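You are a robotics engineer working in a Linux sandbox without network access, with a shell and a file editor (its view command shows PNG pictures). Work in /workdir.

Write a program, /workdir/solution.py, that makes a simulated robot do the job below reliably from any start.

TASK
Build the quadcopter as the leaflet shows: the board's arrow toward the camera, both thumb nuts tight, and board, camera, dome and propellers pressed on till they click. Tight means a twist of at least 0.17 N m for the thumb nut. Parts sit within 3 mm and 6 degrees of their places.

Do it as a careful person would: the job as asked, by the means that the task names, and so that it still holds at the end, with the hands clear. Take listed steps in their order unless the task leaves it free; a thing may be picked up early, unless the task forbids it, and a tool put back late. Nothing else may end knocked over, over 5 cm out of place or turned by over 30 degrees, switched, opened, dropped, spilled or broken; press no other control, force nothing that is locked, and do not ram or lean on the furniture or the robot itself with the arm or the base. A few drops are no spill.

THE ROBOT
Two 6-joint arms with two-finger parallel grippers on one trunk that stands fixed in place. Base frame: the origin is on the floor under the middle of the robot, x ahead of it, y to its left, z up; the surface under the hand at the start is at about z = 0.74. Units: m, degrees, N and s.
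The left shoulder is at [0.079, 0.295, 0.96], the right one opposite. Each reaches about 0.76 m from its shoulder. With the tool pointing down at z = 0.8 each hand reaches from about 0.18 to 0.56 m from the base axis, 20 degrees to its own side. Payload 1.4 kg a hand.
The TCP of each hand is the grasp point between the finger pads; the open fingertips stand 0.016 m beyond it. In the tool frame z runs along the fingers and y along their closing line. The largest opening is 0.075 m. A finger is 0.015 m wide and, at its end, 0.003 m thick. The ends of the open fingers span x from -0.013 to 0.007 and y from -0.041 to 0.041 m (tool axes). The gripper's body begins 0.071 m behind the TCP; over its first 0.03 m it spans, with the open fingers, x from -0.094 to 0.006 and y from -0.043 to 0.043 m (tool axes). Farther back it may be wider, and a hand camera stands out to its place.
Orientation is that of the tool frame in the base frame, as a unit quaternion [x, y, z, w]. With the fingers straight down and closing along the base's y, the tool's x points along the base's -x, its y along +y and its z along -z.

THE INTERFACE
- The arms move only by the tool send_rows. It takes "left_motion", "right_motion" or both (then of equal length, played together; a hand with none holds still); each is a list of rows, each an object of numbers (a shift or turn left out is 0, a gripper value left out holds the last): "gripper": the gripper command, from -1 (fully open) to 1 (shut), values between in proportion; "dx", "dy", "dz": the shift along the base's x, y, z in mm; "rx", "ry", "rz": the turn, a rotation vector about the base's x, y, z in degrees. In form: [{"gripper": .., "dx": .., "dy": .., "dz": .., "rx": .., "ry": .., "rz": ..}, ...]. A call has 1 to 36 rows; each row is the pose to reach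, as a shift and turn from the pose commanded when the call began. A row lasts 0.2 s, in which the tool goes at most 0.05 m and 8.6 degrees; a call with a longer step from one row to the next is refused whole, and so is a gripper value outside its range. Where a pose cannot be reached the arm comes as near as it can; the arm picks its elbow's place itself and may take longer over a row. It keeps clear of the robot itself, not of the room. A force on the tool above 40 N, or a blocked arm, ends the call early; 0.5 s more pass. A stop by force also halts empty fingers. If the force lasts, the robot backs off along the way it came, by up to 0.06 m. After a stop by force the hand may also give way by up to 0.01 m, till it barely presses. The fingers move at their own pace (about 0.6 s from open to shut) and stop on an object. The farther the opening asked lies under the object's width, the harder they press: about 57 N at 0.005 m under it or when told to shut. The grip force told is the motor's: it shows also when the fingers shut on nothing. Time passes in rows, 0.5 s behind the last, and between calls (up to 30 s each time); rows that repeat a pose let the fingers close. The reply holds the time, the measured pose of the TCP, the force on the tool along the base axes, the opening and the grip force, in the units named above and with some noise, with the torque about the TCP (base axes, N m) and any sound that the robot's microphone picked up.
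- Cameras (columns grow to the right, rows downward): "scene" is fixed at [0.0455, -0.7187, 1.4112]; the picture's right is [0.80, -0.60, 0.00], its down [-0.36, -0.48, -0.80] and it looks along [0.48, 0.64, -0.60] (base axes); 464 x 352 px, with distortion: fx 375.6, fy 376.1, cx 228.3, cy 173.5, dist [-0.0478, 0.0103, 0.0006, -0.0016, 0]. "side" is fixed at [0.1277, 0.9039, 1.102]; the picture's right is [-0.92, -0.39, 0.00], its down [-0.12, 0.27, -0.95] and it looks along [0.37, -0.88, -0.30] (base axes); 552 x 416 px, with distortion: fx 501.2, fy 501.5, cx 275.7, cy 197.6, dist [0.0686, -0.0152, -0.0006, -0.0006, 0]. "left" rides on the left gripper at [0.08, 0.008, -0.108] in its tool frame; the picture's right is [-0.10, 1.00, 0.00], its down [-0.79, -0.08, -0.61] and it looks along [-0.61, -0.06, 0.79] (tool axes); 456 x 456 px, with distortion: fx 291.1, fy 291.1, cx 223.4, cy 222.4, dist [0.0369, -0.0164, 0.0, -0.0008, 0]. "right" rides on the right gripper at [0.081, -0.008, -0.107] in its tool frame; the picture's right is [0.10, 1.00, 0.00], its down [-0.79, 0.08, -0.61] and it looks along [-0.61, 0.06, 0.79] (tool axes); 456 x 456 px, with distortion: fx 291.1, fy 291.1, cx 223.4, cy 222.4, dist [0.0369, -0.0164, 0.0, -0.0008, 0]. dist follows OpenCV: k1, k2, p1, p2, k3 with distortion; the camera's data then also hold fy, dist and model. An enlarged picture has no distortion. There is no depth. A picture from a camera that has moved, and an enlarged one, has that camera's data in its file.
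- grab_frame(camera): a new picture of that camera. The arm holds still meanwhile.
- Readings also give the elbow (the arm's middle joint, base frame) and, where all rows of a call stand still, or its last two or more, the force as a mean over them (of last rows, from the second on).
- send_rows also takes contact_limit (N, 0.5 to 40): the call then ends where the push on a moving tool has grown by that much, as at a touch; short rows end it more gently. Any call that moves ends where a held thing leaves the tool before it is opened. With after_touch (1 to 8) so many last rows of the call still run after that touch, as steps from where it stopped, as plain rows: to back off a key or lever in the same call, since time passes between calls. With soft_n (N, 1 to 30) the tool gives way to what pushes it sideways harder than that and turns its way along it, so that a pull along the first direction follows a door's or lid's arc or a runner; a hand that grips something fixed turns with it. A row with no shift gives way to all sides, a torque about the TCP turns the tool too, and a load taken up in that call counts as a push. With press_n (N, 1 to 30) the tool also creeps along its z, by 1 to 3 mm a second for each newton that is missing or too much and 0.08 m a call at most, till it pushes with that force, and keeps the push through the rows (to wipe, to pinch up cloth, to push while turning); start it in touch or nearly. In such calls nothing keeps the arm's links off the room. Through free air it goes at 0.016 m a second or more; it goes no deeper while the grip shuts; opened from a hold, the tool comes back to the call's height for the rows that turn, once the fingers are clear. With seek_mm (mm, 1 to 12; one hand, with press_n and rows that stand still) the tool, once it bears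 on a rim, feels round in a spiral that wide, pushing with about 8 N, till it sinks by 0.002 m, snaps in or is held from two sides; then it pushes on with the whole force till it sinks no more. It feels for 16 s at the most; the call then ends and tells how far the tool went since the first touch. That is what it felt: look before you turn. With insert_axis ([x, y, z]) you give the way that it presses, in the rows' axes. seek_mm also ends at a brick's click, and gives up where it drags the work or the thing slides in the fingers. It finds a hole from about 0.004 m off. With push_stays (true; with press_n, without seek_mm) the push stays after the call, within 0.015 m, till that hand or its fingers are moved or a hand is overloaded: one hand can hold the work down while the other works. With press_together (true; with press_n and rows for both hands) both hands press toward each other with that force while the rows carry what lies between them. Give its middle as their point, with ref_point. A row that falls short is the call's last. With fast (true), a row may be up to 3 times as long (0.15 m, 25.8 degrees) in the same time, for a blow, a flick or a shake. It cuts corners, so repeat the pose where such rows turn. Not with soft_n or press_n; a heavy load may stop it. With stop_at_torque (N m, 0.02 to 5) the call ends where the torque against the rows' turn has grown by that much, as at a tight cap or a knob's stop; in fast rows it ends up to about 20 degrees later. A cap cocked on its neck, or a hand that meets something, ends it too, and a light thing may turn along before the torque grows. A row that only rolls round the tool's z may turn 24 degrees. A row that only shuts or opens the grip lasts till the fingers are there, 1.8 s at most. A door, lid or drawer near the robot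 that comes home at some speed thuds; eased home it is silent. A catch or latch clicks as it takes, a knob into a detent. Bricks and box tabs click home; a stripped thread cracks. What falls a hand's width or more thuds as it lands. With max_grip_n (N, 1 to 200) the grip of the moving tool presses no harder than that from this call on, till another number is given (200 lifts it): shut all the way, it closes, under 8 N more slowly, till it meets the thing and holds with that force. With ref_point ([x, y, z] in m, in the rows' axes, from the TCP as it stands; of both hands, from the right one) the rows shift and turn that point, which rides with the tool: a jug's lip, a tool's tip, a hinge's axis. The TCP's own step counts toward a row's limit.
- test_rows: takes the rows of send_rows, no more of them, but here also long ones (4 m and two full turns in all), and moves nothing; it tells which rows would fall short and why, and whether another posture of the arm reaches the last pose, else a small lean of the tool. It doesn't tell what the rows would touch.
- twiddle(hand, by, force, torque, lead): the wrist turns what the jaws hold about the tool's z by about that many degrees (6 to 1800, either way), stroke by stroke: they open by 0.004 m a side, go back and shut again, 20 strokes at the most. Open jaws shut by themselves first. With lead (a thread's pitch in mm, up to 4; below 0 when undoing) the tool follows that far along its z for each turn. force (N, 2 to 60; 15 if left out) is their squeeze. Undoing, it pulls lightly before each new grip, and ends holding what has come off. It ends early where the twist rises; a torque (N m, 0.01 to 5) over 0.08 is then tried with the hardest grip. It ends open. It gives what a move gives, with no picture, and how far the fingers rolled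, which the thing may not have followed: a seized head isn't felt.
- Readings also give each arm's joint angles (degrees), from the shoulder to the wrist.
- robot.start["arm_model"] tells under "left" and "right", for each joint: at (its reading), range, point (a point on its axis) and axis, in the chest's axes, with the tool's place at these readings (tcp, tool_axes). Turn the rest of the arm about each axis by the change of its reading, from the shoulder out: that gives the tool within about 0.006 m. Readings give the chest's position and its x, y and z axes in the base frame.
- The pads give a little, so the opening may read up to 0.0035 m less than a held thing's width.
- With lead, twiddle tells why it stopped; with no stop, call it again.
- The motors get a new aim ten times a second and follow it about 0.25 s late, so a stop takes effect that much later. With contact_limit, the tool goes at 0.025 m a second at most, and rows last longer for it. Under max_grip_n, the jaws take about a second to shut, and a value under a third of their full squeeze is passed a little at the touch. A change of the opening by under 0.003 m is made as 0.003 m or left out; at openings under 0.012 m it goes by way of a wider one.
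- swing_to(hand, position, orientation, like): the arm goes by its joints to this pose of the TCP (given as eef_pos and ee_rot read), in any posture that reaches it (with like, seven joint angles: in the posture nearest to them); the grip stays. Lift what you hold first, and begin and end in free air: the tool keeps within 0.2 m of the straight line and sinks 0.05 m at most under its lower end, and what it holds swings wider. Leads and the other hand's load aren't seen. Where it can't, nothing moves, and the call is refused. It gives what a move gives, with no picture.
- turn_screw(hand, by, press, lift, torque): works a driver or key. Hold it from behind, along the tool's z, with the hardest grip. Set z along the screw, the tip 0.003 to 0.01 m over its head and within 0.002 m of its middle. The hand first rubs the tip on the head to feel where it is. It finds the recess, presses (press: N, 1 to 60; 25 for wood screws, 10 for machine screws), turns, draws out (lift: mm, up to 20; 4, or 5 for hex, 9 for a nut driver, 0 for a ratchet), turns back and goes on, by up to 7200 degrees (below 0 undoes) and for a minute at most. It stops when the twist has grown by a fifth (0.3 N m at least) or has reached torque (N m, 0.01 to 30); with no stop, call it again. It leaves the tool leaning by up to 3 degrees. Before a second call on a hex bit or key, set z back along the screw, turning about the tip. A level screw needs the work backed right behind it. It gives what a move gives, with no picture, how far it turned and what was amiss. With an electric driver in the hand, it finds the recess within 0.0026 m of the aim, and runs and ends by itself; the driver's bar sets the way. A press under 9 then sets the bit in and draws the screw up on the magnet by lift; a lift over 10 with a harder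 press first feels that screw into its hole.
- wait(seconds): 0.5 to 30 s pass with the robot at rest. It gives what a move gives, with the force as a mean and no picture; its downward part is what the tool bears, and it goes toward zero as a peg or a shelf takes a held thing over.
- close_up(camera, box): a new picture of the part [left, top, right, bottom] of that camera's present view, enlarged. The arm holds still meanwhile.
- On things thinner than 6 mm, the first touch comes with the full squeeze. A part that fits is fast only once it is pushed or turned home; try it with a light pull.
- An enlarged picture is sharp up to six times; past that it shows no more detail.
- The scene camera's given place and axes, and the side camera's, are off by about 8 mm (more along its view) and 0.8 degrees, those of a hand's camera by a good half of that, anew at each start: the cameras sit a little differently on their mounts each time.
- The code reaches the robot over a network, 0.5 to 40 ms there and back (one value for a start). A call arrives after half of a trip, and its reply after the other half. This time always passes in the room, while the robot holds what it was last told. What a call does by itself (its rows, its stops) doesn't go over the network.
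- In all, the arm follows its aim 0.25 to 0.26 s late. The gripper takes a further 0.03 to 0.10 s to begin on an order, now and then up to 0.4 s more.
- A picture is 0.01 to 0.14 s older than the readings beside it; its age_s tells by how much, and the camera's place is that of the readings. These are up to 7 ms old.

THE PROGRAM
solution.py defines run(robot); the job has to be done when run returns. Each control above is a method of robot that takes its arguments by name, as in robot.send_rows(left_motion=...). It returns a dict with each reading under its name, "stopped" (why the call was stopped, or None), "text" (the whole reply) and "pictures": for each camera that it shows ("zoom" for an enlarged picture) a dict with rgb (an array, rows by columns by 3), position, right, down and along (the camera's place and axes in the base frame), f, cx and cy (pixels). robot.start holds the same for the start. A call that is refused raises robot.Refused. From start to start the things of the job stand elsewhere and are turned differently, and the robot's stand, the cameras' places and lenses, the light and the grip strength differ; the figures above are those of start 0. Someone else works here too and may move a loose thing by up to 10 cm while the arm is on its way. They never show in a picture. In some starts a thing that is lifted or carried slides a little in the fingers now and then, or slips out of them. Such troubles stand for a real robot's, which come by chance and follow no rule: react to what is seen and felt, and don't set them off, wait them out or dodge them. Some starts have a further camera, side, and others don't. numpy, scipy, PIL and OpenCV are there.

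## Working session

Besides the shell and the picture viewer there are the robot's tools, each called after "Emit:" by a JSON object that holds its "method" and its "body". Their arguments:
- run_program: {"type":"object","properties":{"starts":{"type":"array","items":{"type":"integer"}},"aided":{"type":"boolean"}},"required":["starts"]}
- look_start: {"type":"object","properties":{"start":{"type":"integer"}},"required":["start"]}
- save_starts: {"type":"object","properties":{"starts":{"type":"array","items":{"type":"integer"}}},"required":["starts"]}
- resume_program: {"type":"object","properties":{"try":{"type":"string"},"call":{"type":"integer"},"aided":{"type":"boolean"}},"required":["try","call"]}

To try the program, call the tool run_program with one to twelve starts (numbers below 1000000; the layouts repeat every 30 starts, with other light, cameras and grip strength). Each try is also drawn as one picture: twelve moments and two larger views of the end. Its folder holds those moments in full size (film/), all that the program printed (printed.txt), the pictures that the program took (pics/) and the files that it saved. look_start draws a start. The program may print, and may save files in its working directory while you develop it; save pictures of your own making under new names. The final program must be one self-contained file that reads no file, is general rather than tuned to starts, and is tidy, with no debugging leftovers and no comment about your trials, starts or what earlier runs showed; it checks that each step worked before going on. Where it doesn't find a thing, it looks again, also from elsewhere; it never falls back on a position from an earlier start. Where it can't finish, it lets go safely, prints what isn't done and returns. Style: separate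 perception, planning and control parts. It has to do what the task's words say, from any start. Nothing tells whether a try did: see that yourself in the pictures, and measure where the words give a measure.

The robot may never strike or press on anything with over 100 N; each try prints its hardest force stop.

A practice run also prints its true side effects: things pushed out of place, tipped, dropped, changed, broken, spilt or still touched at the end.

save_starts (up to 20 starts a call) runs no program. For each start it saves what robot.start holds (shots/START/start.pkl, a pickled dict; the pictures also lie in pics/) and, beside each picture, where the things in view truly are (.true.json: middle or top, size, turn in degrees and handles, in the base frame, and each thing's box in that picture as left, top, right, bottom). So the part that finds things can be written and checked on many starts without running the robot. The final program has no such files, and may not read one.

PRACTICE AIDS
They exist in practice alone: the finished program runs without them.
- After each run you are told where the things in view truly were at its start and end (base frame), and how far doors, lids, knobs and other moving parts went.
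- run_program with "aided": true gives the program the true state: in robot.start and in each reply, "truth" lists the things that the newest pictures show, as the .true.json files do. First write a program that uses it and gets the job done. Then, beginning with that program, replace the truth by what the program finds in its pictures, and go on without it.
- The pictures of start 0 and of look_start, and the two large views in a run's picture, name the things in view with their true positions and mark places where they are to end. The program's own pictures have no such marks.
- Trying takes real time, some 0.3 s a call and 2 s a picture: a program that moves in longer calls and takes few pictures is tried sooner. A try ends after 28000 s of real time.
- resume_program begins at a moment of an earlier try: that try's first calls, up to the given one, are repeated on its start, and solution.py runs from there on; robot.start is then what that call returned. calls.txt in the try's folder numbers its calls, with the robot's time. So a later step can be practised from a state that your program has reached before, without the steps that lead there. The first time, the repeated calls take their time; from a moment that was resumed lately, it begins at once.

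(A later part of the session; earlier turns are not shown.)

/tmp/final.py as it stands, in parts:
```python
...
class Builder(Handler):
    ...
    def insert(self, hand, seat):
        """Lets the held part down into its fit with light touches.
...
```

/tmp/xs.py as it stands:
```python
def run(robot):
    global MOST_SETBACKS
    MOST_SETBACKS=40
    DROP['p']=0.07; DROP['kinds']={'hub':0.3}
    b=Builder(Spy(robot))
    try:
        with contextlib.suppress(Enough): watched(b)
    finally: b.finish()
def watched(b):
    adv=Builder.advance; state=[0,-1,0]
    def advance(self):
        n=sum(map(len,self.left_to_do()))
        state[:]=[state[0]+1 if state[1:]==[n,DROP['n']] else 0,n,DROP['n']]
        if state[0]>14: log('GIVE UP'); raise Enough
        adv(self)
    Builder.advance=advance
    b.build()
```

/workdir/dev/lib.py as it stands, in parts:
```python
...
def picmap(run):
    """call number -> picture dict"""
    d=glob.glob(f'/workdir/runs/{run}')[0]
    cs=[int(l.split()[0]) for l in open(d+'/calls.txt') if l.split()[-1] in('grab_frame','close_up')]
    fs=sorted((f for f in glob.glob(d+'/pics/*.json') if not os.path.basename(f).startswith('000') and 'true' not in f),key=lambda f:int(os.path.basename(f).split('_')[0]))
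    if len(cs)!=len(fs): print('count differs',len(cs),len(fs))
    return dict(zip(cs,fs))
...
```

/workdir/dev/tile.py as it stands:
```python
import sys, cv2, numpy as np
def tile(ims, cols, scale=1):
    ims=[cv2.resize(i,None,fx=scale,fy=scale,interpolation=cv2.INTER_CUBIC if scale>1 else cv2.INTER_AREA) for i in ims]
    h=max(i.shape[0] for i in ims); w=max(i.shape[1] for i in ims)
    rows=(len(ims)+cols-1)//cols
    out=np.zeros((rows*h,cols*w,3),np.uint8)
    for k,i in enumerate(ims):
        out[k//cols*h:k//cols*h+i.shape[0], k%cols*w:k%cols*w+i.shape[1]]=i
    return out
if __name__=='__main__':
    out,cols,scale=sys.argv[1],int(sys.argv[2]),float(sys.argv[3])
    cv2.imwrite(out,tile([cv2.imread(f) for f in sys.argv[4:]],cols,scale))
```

```bash
cd /workdir; cat dev/sheet.py dev/brief.sh dev/stress.sh; sed -n 1,80p dev/lib.py; ls; ls tries 2>/dev/null | tail -15
```

```text
import sys,glob,os,cv2,numpy as np
# sheet.py RUN a b [step] [kind] [size]
run,a,b=sys.argv[1],int(sys.argv[2]),int(sys.argv[3]); step=int(sys.argv[4]) if len(sys.argv)>4 else 1
kind=sys.argv[5] if len(sys.argv)>5 else ''; S=int(sys.argv[6]) if len(sys.argv)>6 else 256
d=glob.glob(f'/workdir/runs/{run}')[0]
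L=[l.split() for l in open(d+'/calls.txt')]
cs=[(int(l[0]),l[1]) for l in L if l[-1] in('grab_frame','close_up')]
fs=sorted((f for f in glob.glob(d+'/pics/*.png') if not os.path.basename(f).startswith('000')),key=lambda f:int(os.path.basename(f).split('_')[0]))
print(len(cs),len(fs))
sel=[(c,f) for c,f in zip(cs,fs) if a<=c[0]<=b and (kind in ('','all') or any(k in f for k in kind.split(',')))][::step]
n=max(1,1536//S); sel=sel[:n*n]
im=np.zeros((S*((len(sel)+n-1)//n),S*n,3),np.uint8)
for k,(c,f) in enumerate(sel):
    p=cv2.resize(cv2.imread(f),(S,S),interpolation=cv2.INTER_AREA)[::-1,::-1].copy()
    cv2.putText(p,f"{c[0]} {c[1]} {os.path.basename(f).split('_')[1][0]}",(3,14),0,.45,(0,255,255))
    im[k//n*S:k//n*S+S,k%n*S:k%n*S+S]=p
cv2.imwrite('/workdir/v/sheet.png',im)
#!/bin/bash
# brief.sh RUN a b
awk -v a=$2 -v b=$3 '$1>=a && $1<=b' /workdir/runs/$1/log.txt | grep -E " (MOVE|SETBACK|askew|DOWN|gripped|DROPPED|lie|LOST|confirm|RAKED${4:+|$4}) " | cut -c1-${W:-150}
#!/bin/bash
# stress.sh P [kinds dict] : dev build that drops parts on purpose
cat > /tmp/xs.py <<PY
def run(robot):
    global MOST_SETBACKS
    MOST_SETBACKS=${3:-40}
    DROP['p']=$1; DROP['kinds']=${2:-None}
    b=Builder(Spy(robot)); streak=[0]; adv=b.advance
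    def advance():
        n=sum(map(len,b.left_to_do()))
        streak[:]=[streak[0]+1 if streak[-1]==n else 0,n]
        if streak[0]>22: log('GIVE UP'); raise Enough
        Builder.advance(b)
    Builder.step=Builder.advance
    try:
        with contextlib.suppress(Enough): watched(b)
    finally: b.finish()
def watched(b):
    adv=Builder.advance; state=[0,-1,0]
    def advance(self):
        n=sum(map(len,self.left_to_do()))
        state[:]=[state[0]+1 if state[1:]==[n,DROP['n']] else 0,n,DROP['n']]
        if state[0]>14: log('GIVE UP'); raise Enough
        adv(self)
    Builder.advance=advance
    b.build()
PY
python3 - <<'PY'
s=open('/tmp/xs.py').read(); i=s.index("    b=Builder(Spy(robot)); streak"); j=s.index("    try:\n        with")
open('/tmp/xs.py','w').write(s[:i]+"    b=Builder(Spy(robot))\n"+s[j:])
PY
/workdir/dev/mk.sh dev/hooks.py dev/xl.py dev/drops.py /tmp/xs.py
import sys,os,json,pickle,time,glob
sys.path.insert(0,'/workdir/dev')
for f in sorted(glob.glob('/workdir/src/*.py')): exec(compile(open(f).read(),f,'exec'))
from tile import tile
np.set_printoptions(linewidth=220,suppress=True,precision=2)
U=np.array([MM]*3+[DEG]*3)
def overlay(view,items,scale=2,flip=True):
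    im=np.clip(view.rgb*np.array([190,185,170]),0,255).astype(np.uint8)[:,:,::-1]
    im=cv2.resize(im,None,fx=scale,fy=scale,interpolation=cv2.INTER_CUBIC)
    for k,(m,T) in enumerate(items):
        o=Outline(view,m,T,[x for j,x in enumerate(items) if j!=k],spacing=5/scale)
        for q,s in zip(view.pixels(apply(T,o.points)),o.signed):
            x,y=((q+.5)*scale-.5).round().astype(int); im[y:y+1+(scale>1.4),x:x+1+(scale>1.4)]=(0,255,0) if s else (255,0,255)
    return im[::-1,::-1].copy() if flip else im
exec(open('/workdir/dev/hooks.py').read())
DEV.f=sys.stdout; DEV.show=False
def topview(b,extra=()):
    sc=b.scene; s=900; im=np.full((int(.76*s),int(1.4*s),3),60,np.uint8)
    px=lambda p:np.c_[(.7-p[...,1])*s,(.86-p[...,0])*s].round().astype(np.int32)
    if b.planner is not None:
        for q in px(GRID[b.planner.unknown.heights<TABLE]): cv2.rectangle(im,tuple(q-2),tuple(q+2),(170,170,170),-1)
    items=[(p.model,p.T) for p in sc.parts if p.state!='unseen']+list(extra); hs=[]
    for m,T in items:
        for h,f in zip(m.hulls(apply(T,m.corners)),m.features): hs.append((h[:,2].max(),px(h),np.clip(np.linalg.solve(TO_FEATURE,f)[::-1]*235,0,255)))
    for z,q,c in sorted(hs,key=lambda x:x[0]): cv2.fillConvexPoly(im,cv2.convexHull(q),tuple(map(float,c)))
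    return im
exec(open('/workdir/dev/xl.py').read())
def load(run,call=None):
    d=glob.glob(f'/workdir/runs/{run}')[0]
    cs=sorted(int(f.split('_')[-1][:-4]) for f in glob.glob(d+'/snap_*.pkl'))
    c=cs[0] if call is None else max(x for x in cs if x<=call)
    return fresh(unsnap(f'{d}/snap_{c}.pkl',None))
def picmap(run):
    """call number -> picture dict"""
    d=glob.glob(f'/workdir/runs/{run}')[0]
    cs=[int(l.split()[0]) for l in open(d+'/calls.txt') if l.split()[-1] in('grab_frame','close_up')]
    fs=sorted((f for f in glob.glob(d+'/pics/*.json') if not os.path.basename(f).startswith('000') and 'true' not in f),key=lambda f:int(os.path.basename(f).split('_')[0]))
    if len(cs)!=len(fs): print('count differs',len(cs),len(fs))
    return dict(zip(cs,fs))
def pic(f): return dict(json.load(open(f)),rgb=cv2.imread(f[:-4]+'png')[:,:,::-1].copy())
dev
pics
runs
shots
solution.py
src
start0
v
```

```bash
cd /workdir; ls runs | grep ^069; grep -n "dome" runs/069_start243/log.txt | grep -E " (MOVE|askew|lie|DROPPED|confirm) " | cut -c1-170 | head -40
```

```text
069_start240
069_start241
069_start242
069_start243
069_start244
069_start245
069_start246
069_start248
069_start249
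069_start250
069_start251
069_start252
53:15 4s confirm white dome 0.47 42.40 (0.79 1.00) 1.11
56:16 4s confirm white dome 0.42 48.00 (0.86 1.00) 0.15
65:17 4s confirm white dome 0.39 54.00 (0.59 1.00) 0.42
105:21 10s confirm white dome 0.33 48.40 (0.80 1.00) 0.07
110:22 10s confirm white dome 0.47 42.40 (0.46 1.00) 1.22
114:23 10s confirm white dome 0.33 75.20 (0.53 1.00) 2.26
123:24 10s confirm white dome 0.35 72.00 (0.54 1.00) 1.28
128:25 10s confirm white dome 0.32 82.80 (0.46 1.00) 0.31
172:35 15s confirm white dome 0.60 105.60 (1.00 1.00) 2.09
379:100 81s MOVE white dome right 2.24 tilt 0.00 [29.97 -4.57] [ 31. -24.] 0.00 aside
397:112 93s DROPPED white dome carry 3/6 [ 31.04 -24.05  84.22]
413:116 97s confirm white dome 0.60 110.80 (0.97 1.00) 17.13
414:116 97s lie white dome 0.00 0.63 0.13 [(0.28, 0.92, 180), (0.28, 0.92, 180), (0.28, 0.92, 180), (0.28, 0.92, 180), (0.13, 0.63, 0), (0.13, 0.63, 0)]
416:116 97s MOVE white dome right 21.39 tilt 150.00 [ 26.13 -14.25] [37. 16.] -150.00 aside
422:120 102s lie white dome 179.47 0.96 0.46 [(0.46, 0.96, 179), (0.46, 0.96, 179), (0.46, 0.96, 179), (0.46, 0.96, 179), (0.13, 0.58, 1), (0.13, 0.57, 1)]
426:122 103s lie white dome 178.53 0.84 0.34 [(0.35, 0.85, 179), (0.34, 0.84, 179), (0.34, 0.84, 179), (0.34, 0.84, 179), (0.04, 0.52, 1), (0.03, 0.52, 1)]
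463:138 117s confirm white dome 0.31 53.20 (0.84 1.00) 2.03
469:139 117s confirm white dome 0.28 54.40 (0.83 0.97) 0.28
476:140 117s confirm white dome 0.42 46.40 (0.99 1.00) 1.31
479:141 117s confirm white dome 0.60 72.80 (0.89 1.00) 8.03
480:141 117s lie white dome 0.00 0.68 0.18 [(0.35, 0.91, 180), (0.35, 0.91, 180), (0.34, 0.91, 180), (0.33, 0.92, 180), (0.18, 0.68, 0), (0.18, 0.68, 0)]
482:141 117s MOVE white dome left 16.30 tilt 140.00 [35.89 20.1 ] [31. 36.] 180.00 aside
495:146 130s lie white dome 179.05 0.91 0.41 [(0.41, 0.91, 179), (0.41, 0.91, 179), (0.41, 0.91, 179), (0.41, 0.91, 179), (0.06, 0.53, 1), (0.06, 0.53, 1)]
499:148 131s lie white dome 177.77 0.83 0.33 [(0.33, 0.83, 178), (0.33, 0.83, 178), (0.33, 0.83, 178), (0.33, 0.83, 178), (-0.01, 0.5, 2), (-0.01, 0.5, 2)]
509:154 141s DROPPED white dome carry 22/26 [31.03 34.74 84.87]
539:158 145s askew white dome 0.42 73.60 [30.16 31.28 81.39] 82.01 48.85
541:159 145s askew white dome 0.88 60.40 [35.21 37.76 75.72] 179.93 1.23
543:159 145s MOVE white dome left 21.82 tilt 150.00 [35.21 37.76] [31. 40.] 0.00 aside
550:163 152s lie white dome 179.65 0.81 0.31 [(0.31, 0.81, 180), (0.31, 0.81, 180), (0.31, 0.81, 180), (0.31, 0.81, 180), (0.06, 0.55, 0), (0.06, 0.54, 0)]
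554:165 153s lie white dome 179.86 0.73 0.23 [(0.23, 0.73, 180), (0.23, 0.73, 180), (0.22, 0.72, 180), (0.22, 0.72, 180), (-0.32, 0.25, 0), (-0.32, 0.25, 0)]
634:181 167s askew white dome 0.83 63.60 [30.93 36.52 75.74] 179.69 1.29
636:181 167s MOVE white dome left 20.13 tilt 150.00 [30.93 36.52] [31. 42.] 90.00 aside
644:184 171s lie white dome 179.15 0.93 0.43 [(0.43, 0.93, 179), (0.43, 0.93, 179), (0.43, 0.93, 179), (0.43, 0.93, 179), (0.08, 0.55, 1), (0.08, 0.55, 1)]
648:186 172s lie white dome 178.61 0.84 0.34 [(0.34, 0.84, 179), (0.34, 0.84, 179), (0.34, 0.84, 179), (0.34, 0.84, 179), (0.02, 0.51, 1), (0.02, 0.51, 1)]
674:196 181s MOVE white dome left 16.61 tilt 150.43 [30.99 41.81] [35. 38.] 180.00 aside
705:208 192s confirm white dome 0.23 72.00 (0.53 1.00) 4.71
746:211 196s askew white dome 0.67 39.60 [34.59 37.59 75.88] 89.70 1.74
748:211 196s MOVE white dome left 9.45 tilt 50.00 [34.59 37.59] [53. 38.] 150.00 aside
757:214 201s lie white dome 89.95 0.66 0.16 [(0.16, 0.66, 90), (0.16, 0.66, 90), (0.16, 0.65, 90), (0.16, 0.65, 90), (-0.15, 0.35, 90), (-0.21, 0.32, 90)]
761:216 202s lie white dome 90.24 0.67 0.17 [(0.18, 0.68, 90), (0.18, 0.68, 90), (0.17, 0.67, 90), (0.17, 0.67, 90), (-0.15, 0.35, 90), (-0.15, 0.35, 90)]
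```

```bash
cd /workdir; python3 - <<'E'
import sys; sys.path.insert(0,'dev')
from lib import *
m=picmap('069_start243')
ims=[]
for c in (35,116,120,122,141,146,159,163,184,211,214,216):
    f=m.get(c)
    if f is None: print('no',c); continue
    im=cv2.imread(f[:-4]+'png')[::-1,::-1].astype(np.float32)
    lo,hi=np.percentile(im,[8,99.5]); im=np.clip((im-lo)/(hi-lo)*255,0,255).astype(np.uint8)
    im=cv2.resize(im,(380,380)); cv2.putText(im,str(c),(5,20),0,.7,(0,255,255)); ims.append(im)
cv2.imwrite('v/a.png',np.vstack([np.hstack(ims[i:i+4]) for i in range(0,12,4)]))
E
```

```text
(no output)
```

View /workdir/v/a.png

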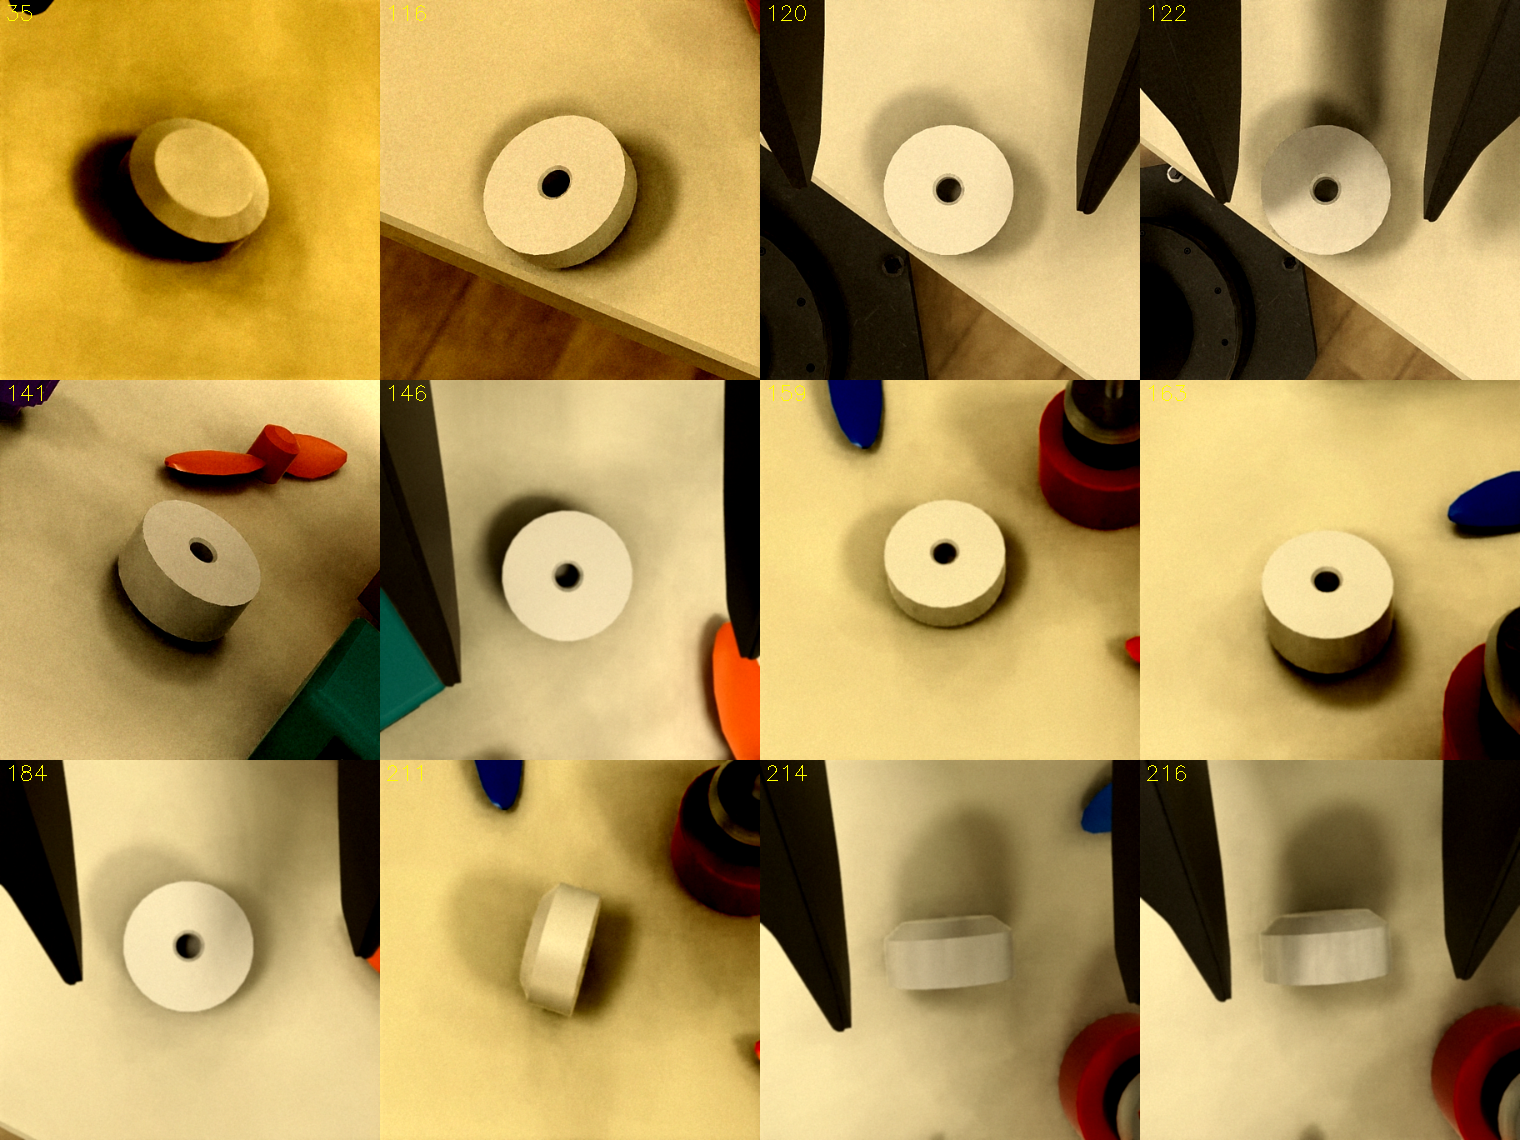

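```bash
cd /workdir; cat src/b_solid.py; sed -n 1,181p src/d_fit.py
```

```text
# ======================================================================================
# Perception: solid models
# ======================================================================================

# Colours as a share of the table top's red, green and blue.
COLOURS = {
    'table': (0.95, 0.95, 0.95), 'white': (1.0, 1.01, 1.1), 'steel': (0.7, 0.72, 0.8), 'grey': (0.37, 0.4, 0.47),
    'black': (0.17, 0.17, 0.2), 'gripper': (0.25, 0.25, 0.28), 'hole': (0.3, 0.2, 0.22), 'red': (0.8, 0.22, 0.27),
    'orange': (1.05, 0.52, 0.23), 'yellow': (0.95, 0.75, 0.2), 'brass': (0.6, 0.45, 0.15), 'green': (0.18, 0.45, 0.23),
    'teal': (0.2, 0.58, 0.72), 'blue': (0.2, 0.4, 0.87), 'purple': (0.5, 0.3, 0.87),
}
# Brightness and two amplified colour differences.
TO_FEATURE = np.array([[1 / 3, 1 / 3, 1 / 3], [1.2, -1.2, 0], [0.6, 0.6, -1.2]], np.float32)


class Solid:
    """A convex body, given as stacked rings of corners in mm, each counter-clockwise.

    Its edges are 'all' to be seen, only those 'round' its axis, only its 'outline', only its 'top' ring, or 'none'.
    """

    def __init__(self, rings, colour, edges='all'):
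        self.rings = np.asarray(rings, float)
        self.colour, self.edges = colour, edges

    def moved(self, T):
        return Solid(apply(T, self.rings * MM) / MM, self.colour, self.edges)

    def turned(self, yaw):
        return self.moved(place(yaw=yaw))


def prism(outline, z0, z1, colour, edges='all'):
    return Solid([[(x, y, z) for x, y in outline] for z in (z0, z1)], colour, edges)


def rectangle(x0, x1, y0, y1):
    return [(x0, y0), (x1, y0), (x1, y1), (x0, y1)]


def cut_rectangle(a, b, cut):
    return [(-a + cut, -b), (a - cut, -b), (a, -b + cut), (a, b - cut), (a - cut, b), (-a + cut, b), (-a, b - cut),
            (-a, -b + cut)]


def circle(x, y, radius, corners=20, phase=0.0):
    angles = phase * DEG + np.arange(corners) * 2 * math.pi / corners
    return np.c_[x + radius * np.cos(angles), y + radius * np.sin(angles)]


def box(x0, x1, y0, y1, z0, z1, colour, edges='all'):
    return prism(rectangle(x0, x1, y0, y1), z0, z1, colour, edges)


def lathe(x, y, profile, colour, corners=20, edges='round'):
    return Solid([np.c_[circle(x, y, r, corners), np.full(corners, z)] for r, z in profile], colour, edges)


def patch(outline, z, colour):
    return prism(outline, z - 0.05, z + 0.05, colour, 'top')


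def bow(x, inner, outer, start, end, z0, z1, colour, pieces):
    """A ring, or a piece of one, as a row of convex wedges."""
    a = np.linspace(start, end, pieces + 1) * DEG
    ends = [[(x + r * math.cos(t), r * math.sin(t)) for r in (inner, outer)] for t in a]
    return [prism([p[0], p[1], q[1], q[0]], z0, z1, colour) for p, q in zip(ends, ends[1:])]


class Model:
    """Solids joined into one rigid body, with its faces and edges in flat arrays (m)."""

    def __init__(self, solids):
        corners, normals, offsets, edges = [], [], [], []
        self.first_corner, self.first_face = [0], [0]
        for solid in solids:
            rings = solid.rings * MM
            normal, anchor = self._faces(rings)
            rows = self._edges(rings.shape[0], rings.shape[1], solid.edges)
            edges.append(rows + np.array([self.first_corner[-1]] * 2 + [self.first_face[-1]] * 2 + [0]))
            corners.append(rings.reshape(-1, 3))
            normals.append(normal)
            offsets.append(np.sum(normal * anchor, axis=1))
            self.first_corner.append(self.first_corner[-1] + len(corners[-1]))
            self.first_face.append(self.first_face[-1] + len(normal))
        self.corners, self.normals = np.vstack(corners), np.vstack(normals)
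        self.offsets, self.edges = np.concatenate(offsets), np.vstack(edges)
        self.first_corner, self.first_face = np.array(self.first_corner), np.array(self.first_face)
        self.colours = np.array([solid.colour for solid in solids])
        self.features = np.array([COLOURS[colour] for colour in self.colours]) @ TO_FEATURE.T
        bend = np.sum(self.normals[self.edges[:, 2]] * self.normals[self.edges[:, 3]], axis=1)
        self.crease = (self.edges[:, 4] > 0) & (bend < 0.9)

    def joined(self, pieces):
        """This model with others fixed to it, given as (model, pose) pairs."""
        whole = copy.copy(self)
        for model, T in pieces:
            normals, corners, faces = model.normals @ T[:3, :3].T, len(whole.corners), len(whole.normals)
            added = {'corners': apply(T, model.corners), 'normals': normals, 'features': model.features,
                     'edges': model.edges + np.array([corners, corners, faces, faces, 0]), 'crease': model.crease,
                     'first_corner': model.first_corner[1:] + corners, 'first_face': model.first_face[1:] + faces,
                     'offsets': model.offsets + normals @ T[:3, 3], 'colours': model.colours}
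            for name, values in added.items():
                setattr(whole, name, np.concatenate([getattr(whole, name), values]))
        return whole

    def hulls(self, points):
        """Splits an array with a row for each corner into one for each solid."""
        return np.split(points, self.first_corner[1:-1])

    def gap(self, other, T):
        """About how far another model, at a pose in this one's frame, is from touching it; negative if it sinks in."""
        return min(np.maximum.reduceat(apply(at, b.corners) @ a.normals.T - a.offsets, a.first_face[:-1], axis=1).min()
                   for a, b, at in ((self, other, T), (other, self, inv(T))))

    @staticmethod
    def _faces(rings):
        after = np.roll(rings, -1, axis=1)
        sides = np.cross(after[1:] - rings[:-1], rings[1:] - after[:-1]).reshape(-1, 3)
        middles = ((rings[:-1] + rings[1:] + after[:-1] + after[1:]) / 4).reshape(-1, 3)
        bottom, top = (np.cross(rings[k] - rings[k, 0], after[k] - rings[k, 0]).sum(axis=0) for k in (0, -1))
        normals = np.vstack([sides, -bottom, top])
        return (normals / np.linalg.norm(normals, axis=1, keepdims=True),
                np.vstack([middles, rings[0].mean(axis=0), rings[-1].mean(axis=0)]))

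    @staticmethod
    def _edges(levels, n, kind):
        """Rows of: two corners, the two faces that meet there, and whether that may show as a crease."""
        rows, bottom = [], (levels - 1) * n
        for k in {'none': [], 'top': [levels - 1]}.get(kind, range(levels)):
            for i in range(n):
                below = bottom if k == 0 else (k - 1) * n + i
                above = bottom + 1 if k == levels - 1 else k * n + i
                rows.append((k * n + i, k * n + (i + 1) % n, below, above, kind != 'outline'))
                if k < levels - 1:
                    rows.append((k * n + i, (k + 1) * n + i, k * n + (i - 1) % n, k * n + i, kind == 'all'))
        return np.array(rows, int).reshape(-1, 5)

    def cast(self, T, rays):
        """Depth, solid and normal of what rays (x, y at depth 1) meet; T is the model's pose in the camera."""
        depth, solid, normal = np.full(len(rays), np.inf), np.full(len(rays), -1), np.zeros((len(rays), 3))
        seen = apply(T, self.corners)
        flat = seen[:, :2] / np.maximum(seen[:, 2:], 0.005)
        low, high = np.minimum.reduceat(flat, self.first_corner[:-1]), np.maximum.reduceat(flat, self.first_corner[:-1])
        x, y = rays[:, :1], rays[:, 1:]
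        ray, body = np.nonzero((x >= low[:, 0]) & (x <= high[:, 0]) & (y >= low[:, 1]) & (y <= high[:, 1]))
        if not len(ray):
            return depth, solid, normal
        normals = self.normals @ T[:3, :3].T
        offsets = self.offsets + normals @ T[:3, 3]
        counts = np.diff(self.first_face)[body]
        starts = np.cumsum(counts) - counts
        face = np.arange(counts.sum()) + np.repeat(self.first_face[body] - starts, counts)
        which = np.repeat(ray, counts)
        slope = normals[face, 0] * rays[which, 0] + normals[face, 1] * rays[which, 1] + normals[face, 2] + 1e-15
        t = offsets[face] / slope
        entering = np.where(slope < 0, t, -np.inf)
        enter = np.maximum.reduceat(entering, starts)
        leave = np.minimum.reduceat(np.where(slope > 0, t, np.inf), starts)
        through = np.maximum.reduceat(np.where(entering == np.repeat(enter, counts), face, -1), starts)
        hits = np.nonzero((enter < leave) & (enter > 0))[0]
        hits = hits[np.argsort(-enter[hits])]
        depth[ray[hits]], solid[ray[hits]], normal[ray[hits]] = enter[hits], body[hits], normals[through[hits]]
        return depth, solid, normal


def cast_all(bodies, rays):
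    """Depth, body, colour features and normal of what each ray meets first among (model, pose) pairs."""
    depth, body, normal = np.full(len(rays), 9.0), np.full(len(rays), -1), np.zeros((len(rays), 3))
    feature = np.tile(TO_FEATURE @ COLOURS['table'], (len(rays), 1))
    for index, (model, T) in enumerate(bodies):
        d, solid, n = model.cast(T, rays)
        nearer = d < depth
        depth[nearer], body[nearer], normal[nearer] = d[nearer], index, n[nearer]
        feature[nearer] = model.features[solid[nearer]]
    return depth, body, feature, normal


# ======================================================================================
# Perception: fitting models to pictures
# ======================================================================================


class View:
    """A picture without distortion, as brightness and colour relative to the table top."""

    MARGIN = 25

    def __init__(self, picture, white):
        rgb = picture['rgb']
        self.f, self.centre = float(picture['f']), np.array([picture['cx'], picture['cy']], float)
        self.size = np.array(rgb.shape[1::-1])
        if np.any(picture.get('dist', 0)):
            lens = np.array([[self.f, 0, self.centre[0]], [0, picture['fy'], self.centre[1]], [0, 0, 1]])
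            ideal = np.array([[self.f, 0, self.centre[0]], [0, self.f, self.centre[1]], [0, 0, 1]])
            maps = cv2.initUndistortRectifyMap(lens, np.asarray(picture['dist'], float), None, ideal,
                                               tuple(self.size), cv2.CV_32FC1)
            rgb = cv2.remap(rgb, *maps, cv2.INTER_CUBIC, borderMode=cv2.BORDER_REPLICATE)
        self.rgb = rgb.astype(np.float32) / np.asarray(white, np.float32)
        self.features = self.rgb @ TO_FEATURE.T
        self._smooth, self._fields = {}, {}

    def pixels(self, points):
        return points[..., :2] / np.maximum(points[..., 2:], 0.005) * self.f + self.centre

    def rays(self, pixels):
        return (np.asarray(pixels, float) - self.centre) / self.f

    def holds(self, pixels, margin=0.0):
        return np.all((pixels >= margin) & (pixels <= self.size - 1 - margin), axis=-1)

    def smooth(self, sigma):
        if sigma not in self._smooth:
            self._smooth[sigma] = cv2.GaussianBlur(self.features, (0, 0), sigma)
        return self._smooth[sigma]

    def field(self, shrink):
        """Softly normalised gradients of the shrunk picture (along x, along y, by doubled angle), with a margin."""
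        if shrink not in self._fields:
            image = self.smooth(0.3 + 0.7 * shrink)[::shrink, ::shrink]
            gx, gy = (cv2.Sobel(image, cv2.CV_32F, a, 1 - a) / 8 / (image[..., :1] + 0.25) for a in (1, 0))
            xx, yy, xy = (gx * gx).sum(axis=2), (gy * gy).sum(axis=2), (gx * gy).sum(axis=2)
            scale = np.sqrt(xx + yy + 0.02 ** 2)[..., None]
            field = np.dstack([gx / scale, gy / scale, np.dstack([xx - yy, 2 * xy]) / scale ** 2])
            self._fields[shrink] = np.pad(field, ((self.MARGIN,) * 2, (self.MARGIN,) * 2, (0, 0)))
        return self._fields[shrink]


class Outline:
    """Points on the edges of a model that a view should show, with the change of colour expected across each."""

    def __init__(self, view, model, T, others=(), spacing=5.0, margin=2.0):
        seen = apply(T, model.corners)
        facing = model.normals @ inv(T)[:3, 3] > model.offsets
        a, b = facing[model.edges[:, 2]], facing[model.edges[:, 3]]
        edge = np.nonzero(((a != b) | (a & b & model.crease)) & (seen[model.edges[:, :2], 2].min(axis=1) > 0.02))[0]
        ends = view.pixels(seen[model.edges[edge, :2]])
        spans = np.linalg.norm(ends[:, 1] - ends[:, 0], axis=1)
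        total = np.r_[0, np.cumsum(spans)]
        at = np.arange(spacing / 2, total[-1], spacing)
        k = np.searchsorted(total, at) - 1
        share = ((at - total[k]) / spans[k])[:, None]
        along = (ends[k, 1] - ends[k, 0]) / spans[k, None]
        normals, edge = np.c_[-along[:, 1], along[:, 0]], edge[k]
        points = model.corners[model.edges[edge, 0]] * (1 - share) + model.corners[model.edges[edge, 1]] * share
        seen = apply(T, points)
        pixels = view.pixels(seen)
        keep = np.nonzero(view.holds(pixels, margin))[0]
        n, own = len(keep), seen[keep, 2]
        sides = np.vstack([pixels[keep] - 1.2 * normals[keep], pixels[keep] + 1.2 * normals[keep]])
        depth, body, feature, normal = cast_all([(model, T), *others], view.rays(sides))
        slack = 0.6 * MM + 4 * own / view.f
        near = np.minimum(depth[:n], depth[n:])
        change = feature[n:] - feature[:n]
        contrast = np.linalg.norm(change, axis=1)
        shaped = (np.sum(normal[:n] * normal[n:], axis=1) < 0.88) | (np.abs(depth[:n] - depth[n:]) > 2 * slack)
        shown = ((np.abs(near - own) < slack) & (np.where(depth[:n] < depth[n:], body[:n], body[n:]) == 0)
                 & ((contrast > 0.05) | shaped))
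        keep, contrast, change = keep[shown], contrast[shown], change[shown]
        self.points, self.normals, self.edge, self.share = points[keep], normals[keep], edge[keep], share[keep]
        self.signed = contrast > 0.4
        self.change = unit(change) * self.signed[:, None]
        self.weights = np.where(self.signed, 1.0, 0.4)

    def __len__(self):
        return len(self.points)

    def slopes(self, view, T):
        """How far each point moves across its edge (pixels) for a twist of the model in its own frame."""
        seen = apply(T, self.points)
        across = np.c_[self.normals, -np.sum(self.normals * seen[:, :2], axis=1) / seen[:, 2]] * view.f / seen[:, 2:]
        across = across @ T[:3, :3]
        return np.c_[across, np.cross(self.points, across)]

    def search(self, view, T, reach, most=3):
        """Offsets (pixels) and strengths of the likeliest edges that lie across each point."""
        sigma = 0.8 if reach < 9 else 1.2
        steps = np.arange(-math.ceil(reach) - 2, math.ceil(reach) + 3, dtype=np.float32)
        pixels = view.pixels(apply(T, self.points))
        lines = pixels[:, None] + steps[None, :, None] * self.normals[:, None]
        along = np.c_[self.normals[:, 1], -self.normals[:, 0]][:, None]
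        profile = sum(cv2.remap(view.smooth(sigma), (lines + k * along).astype(np.float32), None, cv2.INTER_LINEAR,
                                borderMode=cv2.BORDER_REPLICATE) for k in (-1.5, 0, 1.5)) / 3
        slope = (profile[:, 2:] - profile[:, :-2]) / 2
        rise = np.where(self.signed[:, None], np.einsum('nkc,nc->nk', slope, self.change),
                        np.linalg.norm(slope, axis=2))
        left, middle, right = rise[:, :-2], rise[:, 1:-1], rise[:, 2:]
        peaks = (middle > left) & (middle >= right)
        strength = np.where(peaks, np.maximum(middle, 0), 0) / (profile[:, 2:-2, 0] + 0.25)
        offsets = steps[2:-2] + 0.5 * (left - right) / np.minimum(left - 2 * middle + right, -1e-9)
        best = np.argsort(-strength, axis=1)[:, :most]
        strength = np.take_along_axis(strength, best, axis=1)
        half = np.where(self.signed, 0.045, 0.018)[:, None]
        return (np.where(strength > 0, np.take_along_axis(offsets, best, axis=1), 0.0),
                strength ** 2 / (strength ** 2 + half ** 2))

    def correlate(self, view, T, shrink, reach):
        """How well the outline matches the view at each shift of up to reach pixels, in steps of shrink."""
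        r, field = min(math.ceil(reach / shrink), view.MARGIN - 1), view.field(shrink)
        spots = np.rint(view.pixels(apply(T, self.points)) / shrink).astype(int) + view.MARGIN - r
        nx, ny = self.normals[:, :1], self.normals[:, 1:]
        plain = (self.weights * ~self.signed)[:, None]
        wanted = np.c_[self.change * nx, self.change * ny, (nx * nx - ny * ny) * plain, 2 * nx * ny * plain]
        scores = sum(field[row:row + 2 * r + 1, column:column + 2 * r + 1] @ values
                     for (column, row), values in zip(spots, wanted.astype(np.float32)))
        return scores / self.weights.sum()


class Fit:
    """A model's pose in the camera, the share of its edges that were found there, and their number.

    What the picture alone says is kept as the curvature (information) and the slope (pull) of its log-likelihood.
    """

    def __init__(self, T, score=0.0, count=0.0, information=np.zeros((6, 6)), pull=np.zeros(6)):
        self.T, self.score, self.count, self.information, self.pull = T, score, count, information, pull


def refine(views, model, T, covariance, others=(), reaches=(12, 6, 3), prior=None):
    """Moves the model until its edges lie on those of the views, which share one camera pose."""
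    prior, stiffness = T if prior is None else prior, np.linalg.inv(covariance)
    fit = Fit(T)
    for reach in reaches:
        found = []
        for view in views:
            outline = Outline(view, model, T, others, spacing=6.0 if reach > 4 else 4.0)
            if len(outline):
                found.append((outline.slopes(view, T), *outline.search(view, T, reach), outline.weights))
        if not found:
            return Fit(T)
        slopes, offsets, strengths, weights = (np.concatenate(column) for column in zip(*found))
        away, step = twist_of(inv(prior) @ T), np.zeros(6)
        trust = min(0.5, 60 / weights.sum())
        for sigma in np.geomspace(0.6 * reach, max(0.7, 0.12 * reach), 9):
            misses = offsets - (slopes @ step)[:, None]
            likely = strengths * np.exp(-0.5 * (misses / sigma) ** 2)
            belief = likely / (likely.sum(axis=1, keepdims=True) + 0.15) * weights[:, None] * trust / min(sigma, 2) ** 2
            normal = (slopes * belief.sum(axis=1, keepdims=True)).T @ slopes + stiffness
            step = np.linalg.solve(normal, slopes.T @ (belief * offsets).sum(axis=1) - stiffness @ away)
        T = T @ twist(step)
        misses = offsets - (slopes @ step)[:, None]
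        matched = (strengths * np.exp(-0.5 * (misses / 1.5) ** 2)).max(axis=1)
        fit = Fit(T, float(weights @ matched / weights.sum()), float(weights.sum()), normal - stiffness,
                  stiffness @ (away + step))
    return fit


def shift_into_place(view, model, T, others, reach):
    """Tries the model at all shifts of up to reach pixels, and gives the best."""
    shrink = int(np.clip(round(reach / 20), 1, 4))
    outline = Outline(view, model, T, others, spacing=2.0 + 1.5 * shrink)
    if len(outline) < 8:
        return Fit(T)
    scores = outline.correlate(view, T, shrink, reach)
    row, column = np.unravel_index(np.argmax(scores), scores.shape)
    middle = apply(T, outline.points).mean(axis=0)
    goal = view.pixels(middle) + (np.array([column, row]) - len(scores) // 2) * shrink
    swing = turn(np.cross(unit(middle), unit(np.r_[view.rays(goal), 1])))
    return Fit(pose(swing) @ T, float(scores[row, column]), float(outline.weights.sum()))
```

```bash
cd /workdir; grep -n "dome" runs/069_start243/log.txt | grep -E " (MOVE|askew|lie|DROPPED|confirm) " | cut -c1-150 | sed -n 41,70p; echo; W=170 dev/brief.sh 069_start242 0 99999 | grep -E "prop|SETBACK" | tail -32
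```

```text
3266:1394 1389s MOVE white dome left 1.34 tilt 16.00 [53.23 37.9 ] [42.19 -0.11] 115.27 seat
3273:1398 1393s lie white dome 0.00 0.56 0.06 [(0.12, 0.68, 180), (0.12, 0.68, 180), (0.12, 0.68, 180), (0.12, 0.68, 180), (0.06, 0.56, 0), (0.06, 0.5
3274:1398 1393s SETBACK the white dome does not lie as planned
3275:1398 1393s MOVE white dome left 23.38 tilt 140.00 [53.23 37.89] [49. 34.] 0.00 aside
3282:1401 1400s lie white dome 179.68 0.56 0.06 [(0.06, 0.56, 180), (0.06, 0.56, 180), (0.06, 0.56, 180), (0.06, 0.56, 180), (-0.0, 0.5, 0), (-0.0, 0.
3298:1407 1405s confirm white dome 0.57 102.80 (1.00 1.00) 0.90
3299:1407 1405s lie white dome 0.00 0.58 0.08 [(0.13, 0.69, 180), (0.13, 0.69, 180), (0.12, 0.69, 180), (0.12, 0.69, 180), (0.08, 0.58, 0), (0.08, 0.5
3301:1407 1405s MOVE white dome left 17.11 tilt 130.00 [53.23 37.98] [45. 32.] 180.00 aside
3309:1410 1411s lie white dome 178.85 0.53 0.03 [(0.05, 0.53, 1), (0.04, 0.53, 1), (0.04, 0.53, 1), (0.04, 0.53, 1), (0.03, 0.53, 179), (0.03, 0.53, 1
3314:1412 1413s lie white dome 177.06 0.45 -0.05 [(-0.04, 0.45, 177), (-0.05, 0.45, 177), (-0.05, 0.45, 177), (-0.05, 0.44, 177), (-0.31, 0.23, 3), (-
3333:1418 1422s MOVE white dome left 20.92 tilt 150.00 [53.16 38.47] [43. 36.] 180.00 aside
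3339:1422 1430s lie white dome 178.38 0.82 0.32 [(0.32, 0.82, 178), (0.32, 0.82, 178), (0.32, 0.82, 178), (0.32, 0.82, 178), (0.32, 0.69, 2), (0.32, 0
3343:1424 1432s lie white dome 179.56 0.73 0.23 [(0.33, 0.69, 0), (0.33, 0.69, 0), (0.33, 0.69, 0), (0.33, 0.69, 0), (0.23, 0.73, 180), (0.23, 0.73, 1
3347:1425 1433s MOVE white dome left 1.34 tilt 16.00 [53.23 37.79] [42.11 -0.17] -64.72 seat
3354:1428 1437s lie white dome 0.00 0.56 0.06 [(0.12, 0.68, 180), (0.12, 0.68, 180), (0.12, 0.68, 180), (0.12, 0.68, 180), (0.06, 0.56, 0), (0.06, 0.5
3355:1428 1437s SETBACK the white dome does not lie as planned
3356:1428 1437s MOVE white dome left 18.70 tilt 130.00 [53.22 37.83] [49. 30.] 180.00 aside
3363:1431 1443s lie white dome 178.62 0.63 0.13 [(0.13, 0.63, 179), (0.13, 0.63, 179), (0.13, 0.63, 179), (0.13, 0.63, 179), (0.12, 0.59, 1), (0.12, 0
3368:1433 1444s lie white dome 179.63 0.51 0.01 [(0.01, 0.51, 180), (0.01, 0.51, 180), (0.01, 0.51, 180), (0.01, 0.51, 180), (-0.25, 0.25, 0), (-0.25,
3405:1454 1462s confirm white dome 0.33 78.80 (0.61 1.00) 0.66
3408:1455 1462s confirm white dome 0.38 72.40 (0.53 1.00) 1.01
3415:1456 1462s confirm white dome 0.35 86.00 (0.43 1.00) 0.91
3433:1459 1466s confirm white dome 0.32 46.00 (0.59 1.00) 0.74
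3438:1460 1466s confirm white dome 0.39 52.00 (0.47 1.00) 0.62
3442:1461 1466s askew white dome 0.74 47.20 [49.01 31.07 75.81] 89.95 1.05
3444:1461 1466s MOVE white dome left 5.96 tilt 50.00 [49.01 31.07] [49. 30.] 150.00 aside
3450:1464 1471s lie white dome 90.46 0.61 0.11 [(0.12, 0.62, 90), (0.11, 0.61, 90), (0.11, 0.61, 90), (0.11, 0.61, 90), (-0.2, 0.3, 90), (-0.2, 0.3, 9
3455:1466 1472s lie white dome 90.66 0.59 0.09 [(0.1, 0.6, 91), (0.09, 0.59, 91), (0.09, 0.59, 91), (0.09, 0.59, 91), (-0.24, 0.27, 89), (-0.24, 0.27,
3480:1479 1485s MOVE white dome left 1.36 tilt 16.00 [49.07 30.03] [42.19 -0.34] 85.14 seat
3487:1482 1487s lie white dome 0.00 0.55 0.05 [(0.13, 0.69, 180), (0.13, 0.69, 180), (0.13, 0.69, 180), (0.12, 0.69, 180), (0.05, 0.55, 0), (0.05, 0.5

1486 1468s lie orange prop 0.00 0.75 0.25 [(0.25, 0.75, 0), (0.25, 0.75, 0), (0.15, 0.65, 180), (0.14, 0.65, 180), (-0.15, 0.23, 90), (-0.18, 0.2, 90)]
1488 1470s gripped orange prop 13.80 15.00
1492 1476s DROPPED orange prop carry 10/15 [44.19 14.72 84.21]
1492 1476s SETBACK the left hand was stopped on its way
1496 1478s confirm orange prop 0.62 252.60 (0.98 1.00) 6.87
1497 1478s askew orange prop 0.75 240.00 [42.48 20.06 75.47] 179.92 -1.33
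1497 1478s MOVE blue prop right 3.01 tilt 0.00 [ 55.05 -31.67] [44.37 -4.56] -46.01 seat
1507 1492s gripped blue prop 13.80 15.00
1527 1510s MOVE orange prop right 3.61 tilt 0.00 [ 45.93 -33.81] [27.94 -4.56] 46.18 seat
1537 1519s gripped orange prop 13.80 15.00
1557 1536s SETBACK no way is found to go on with the orange prop
1565 1547s confirm orange prop 0.59 247.20 (0.99 1.00) 7.12
1566 1547s askew orange prop 0.77 237.00 [42.53 20.12 75.43] 179.22 -1.73
1566 1547s SETBACK no way is found to go on with the orange prop
1569 1551s confirm orange prop 0.60 245.40 (0.97 1.00) 3.29
1570 1551s askew orange prop 0.77 238.00 [42.49 20.22 75.47] 179.43 -1.37
1570 1551s SETBACK no way is found to go on with the orange prop
1573 1554s confirm orange prop 0.60 245.40 (0.98 1.00) 7.78
1574 1554s askew orange prop 0.77 236.20 [42.49 20.05 75.44] 179.39 -1.62
1574 1554s SETBACK no way is found to go on with the orange prop
1577 1558s confirm orange prop 0.60 245.00 (0.97 1.00) 7.35
1578 1558s askew orange prop 0.77 235.00 [42.51 20.14 75.43] 179.30 -1.71
1578 1558s SETBACK no way is found to go on with the orange prop
1581 1562s confirm orange prop 0.60 247.20 (0.98 1.00) 3.61
1582 1562s askew orange prop 0.77 236.20 [42.49 20.09 75.42] 179.19 -1.87
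1582 1562s SETBACK no way is found to go on with the orange prop
1585 1565s confirm orange prop 0.60 247.20 (0.98 1.00) 7.16
1586 1565s askew orange prop 0.77 236.20 [42.51 20.13 75.43] 179.30 -1.76
1586 1565s SETBACK no way is found to go on with the orange prop
1589 1569s confirm orange prop 0.59 244.20 (0.98 1.00) 5.12
1590 1569s askew orange prop 0.77 235.60 [42.52 20.11 75.4 ] 179.29 -2.01
1590 1569s SETBACK no way is found to go on with the orange prop
```

```bash
cd /workdir; W=130 dev/brief.sh 069_start242 0 99999 | grep -E "prop|SETBACK" | grep -v " lie " | head -40; echo; W=130 dev/brief.sh 069_start252 0 99999 | grep -E "board|SETBACK" | grep -v " lie " | head -30; cat dev/drops.py
```

```text
18 10s confirm orange prop 0.31 121.40 (0.42 0.87) 2.21
35 27s confirm blue prop 0.77 191.20 (0.97 1.00) 0.57
36 27s confirm orange prop 0.78 187.60 (1.00 1.00) 2.07
52 44s confirm blue prop 0.75 235.80 (0.98 0.90) 0.77
59 51s confirm orange prop 0.73 185.80 (0.92 0.75) 6.13
220 214s SETBACK the right hand was stopped on its way
349 357s SETBACK the left hand was stopped on its way
1138 1169s SETBACK the right hand was stopped
1191 1212s MOVE blue prop left 2.18 tilt 0.00 [40.85 38.19] [28.1  12.41] -47.08 seat
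1201 1223s gripped blue prop 13.80 15.00
1221 1240s MOVE orange prop left 2.78 tilt 0.00 [43.28 43.34] [44.71 12.32] 44.31 seat
1231 1249s gripped orange prop 14.00 15.00
1233 1252s DROPPED orange prop lift [43.34 43.47 83.96]
1233 1252s SETBACK the left hand was stopped
1237 1254s confirm orange prop 0.65 221.00 (0.97 1.00) 3.70
1237 1254s MOVE orange prop left 29.52 tilt 150.00 [43.41 44.96] [53. 34.] 0.00 aside
1244 1261s gripped orange prop 13.80 15.00
1258 1271s confirm orange prop 0.56 248.20 (0.96 1.00) 13.77
1259 1271s confirm orange prop 0.33 105.40 (0.29 1.00) 1.19
1262 1274s confirm orange prop 0.62 212.60 (0.98 1.00) 5.27
1262 1274s MOVE orange prop left 26.45 tilt 150.00 [53.1  32.58] [49. 32.] 180.00 aside
1269 1281s gripped orange prop 13.80 15.00
1271 1283s DROPPED orange prop lift [52.53 32.76 84.19]
1271 1283s SETBACK the left hand was stopped
1275 1285s confirm orange prop 0.65 210.20 (0.98 1.00) 4.61
1275 1285s MOVE orange prop left 26.21 tilt 150.00 [53.1  32.44] [39. 32.] -150.00 aside
1282 1292s gripped orange prop 13.80 15.00
1296 1302s confirm orange prop 0.55 238.60 (0.97 1.00) 13.14
1299 1305s confirm orange prop 0.58 254.40 (0.97 1.00) 6.32
1300 1305s askew orange prop 0.76 244.60 [38.12 33.17 75.4 ] 179.32 -2.01
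1300 1305s MOVE orange prop left 27.90 tilt 150.00 [38.12 33.17] [43. 36.] 0.00 aside
1307 1314s gripped orange prop 13.80 15.00
1320 1323s confirm orange prop 0.55 247.40 (0.93 1.00) 11.73
1323 1326s confirm orange prop 0.66 213.60 (0.98 1.00) 2.61
1323 1326s MOVE orange prop left 26.02 tilt 150.00 [42.9  34.53] [39. 32.] -150.00 aside
1330 1333s gripped orange prop 14.00 15.00
1343 1342s confirm orange prop 0.57 251.60 (0.96 1.00) 12.79
1346 1344s confirm orange prop 0.60 246.60 (0.98 1.00) 2.39
1347 1344s askew orange prop 0.76 239.20 [38.11 33.17 75.32] 179.36 -2.86
1347 1344s MOVE orange prop left 25.94 tilt 160.00 [38.11 33.17] [37. 32.] -150.00 aside

29 17s confirm green board 0.74 308.80 (0.95 1.00) 2.96
101 104s SETBACK the black plate is not where it was
118 124s SETBACK the left hand was stopped on its way
320 308s MOVE green board left 0.26 tilt 0.00 [36.07  9.32] [36.17 -3.76] -90.26 seat
333 321s gripped green board 35.00 36.00
337 325s DROPPED green board carry 4/8 [36.49 -2.17 84.98]
337 325s SETBACK the left hand was stopped on its way
343 334s askew green board 0.89 192.80 [39.77  7.19 75.17] 179.27 -0.70
343 334s MOVE green board right 23.23 tilt 140.00 [39.77  7.19] [39. 12.] -150.00 aside
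351 343s gripped green board 35.00 36.00
367 362s confirm green board 0.38 257.80 (0.51 1.00) 0.38
368 362s askew green board 0.85 208.60 [38.08 13.66 75.15] 177.77 -1.15
368 362s MOVE green board right 19.69 tilt 150.00 [38.08 13.66] [39. 12.] -150.00 aside
378 377s gripped green board 35.00 36.00
453 468s SETBACK the green board is not to be found
512 541s SETBACK the green board is not to be found
571 614s SETBACK the green board is not to be found
630 687s SETBACK the green board is not to be found
689 759s SETBACK the green board is not to be found
748 833s SETBACK the green board is not to be found
807 906s SETBACK the green board is not to be found
866 979s SETBACK the green board is not to be found
925 1052s SETBACK the green board is not to be found
984 1126s SETBACK the green board is not to be found
DROP=dict(p=0.0,rng=None,row=None,n=0,last=-99,kinds=None)
_follow=Hand.follow
def _dropping(self,poses,step=0.045,opening=None,free=True,**options):
    import inspect
    names=[f.function for f in inspect.stack(0)[1:5]]
    lift=names[:3]==['line','go','take']; carry=names[:2]==['travel','bring']
    if self.held is not None and (lift or carry) and len(poses)>=3 and DROP['p']:
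        if DROP['rng'] is None: DROP['rng']=np.random.default_rng(int(abs(self.linkage.foot[0]*1e7+self.T[0,3]*1e5))%100000)
        rng=DROP['rng']; w=(DROP['kinds'] or {}).get(self.held.kind,1.0)
        if rng.random()<DROP['p']*w*(0.6 if lift else 1) and DEV.calls-DROP['last']>25:
            k=len(poses)-1 if lift else int(rng.integers(max(2,len(poses)//2),len(poses)))
            a=rng.uniform(0,6.28); axis=np.array([np.cos(a),np.sin(a),0])*rng.uniform(0,7)*DEG
            tail=[poses[min(k+j,len(poses)-1)] for j in range(3)]
            tail=[pose(turn(axis*(j+1))@T[:3,:3],T[:3,3]) for j,T in enumerate(tail)]
            if min(self.gauge.margin(T) for T in tail)<0: tail=[poses[min(k+j,len(poses)-1)] for j in range(3)]
            rows=list(self._rows([self.linkage.frames(self.gauge.joints(T)+self.bias)[0] for T in list(poses[:k])+tail],step))
            out=[]
            for j,T in enumerate(rows[:36]):
                v=np.r_[(T[:3,3]-self.command[:3,3])/MM,turn_of(T[:3,:3]@self.command[:3,:3].T)/DEG]
                out.append(dict(zip(('dx','dy','dz','rx','ry','rz'),v.round(3).tolist())))
                if j>=len(rows[:36])-2: out[-1]['gripper']=float(np.clip(1-2*(self.opening+.016)/WIDE,-1,1))
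            self._note(self.robot.send_rows(**{self.name+'_motion':out})); self.command=rows[:36][-1]
            self._send([self.command],0); self.in_step=False
            DROP['n']+=1; DROP['last']=DEV.calls
            log('DROPPED',self.held,'lift' if lift else f'carry {k}/{len(poses)}',self.T[:3,3]*100)
            return False
    return _follow(self,poses,step,opening,free,**options)
Hand.follow=_dropping
```

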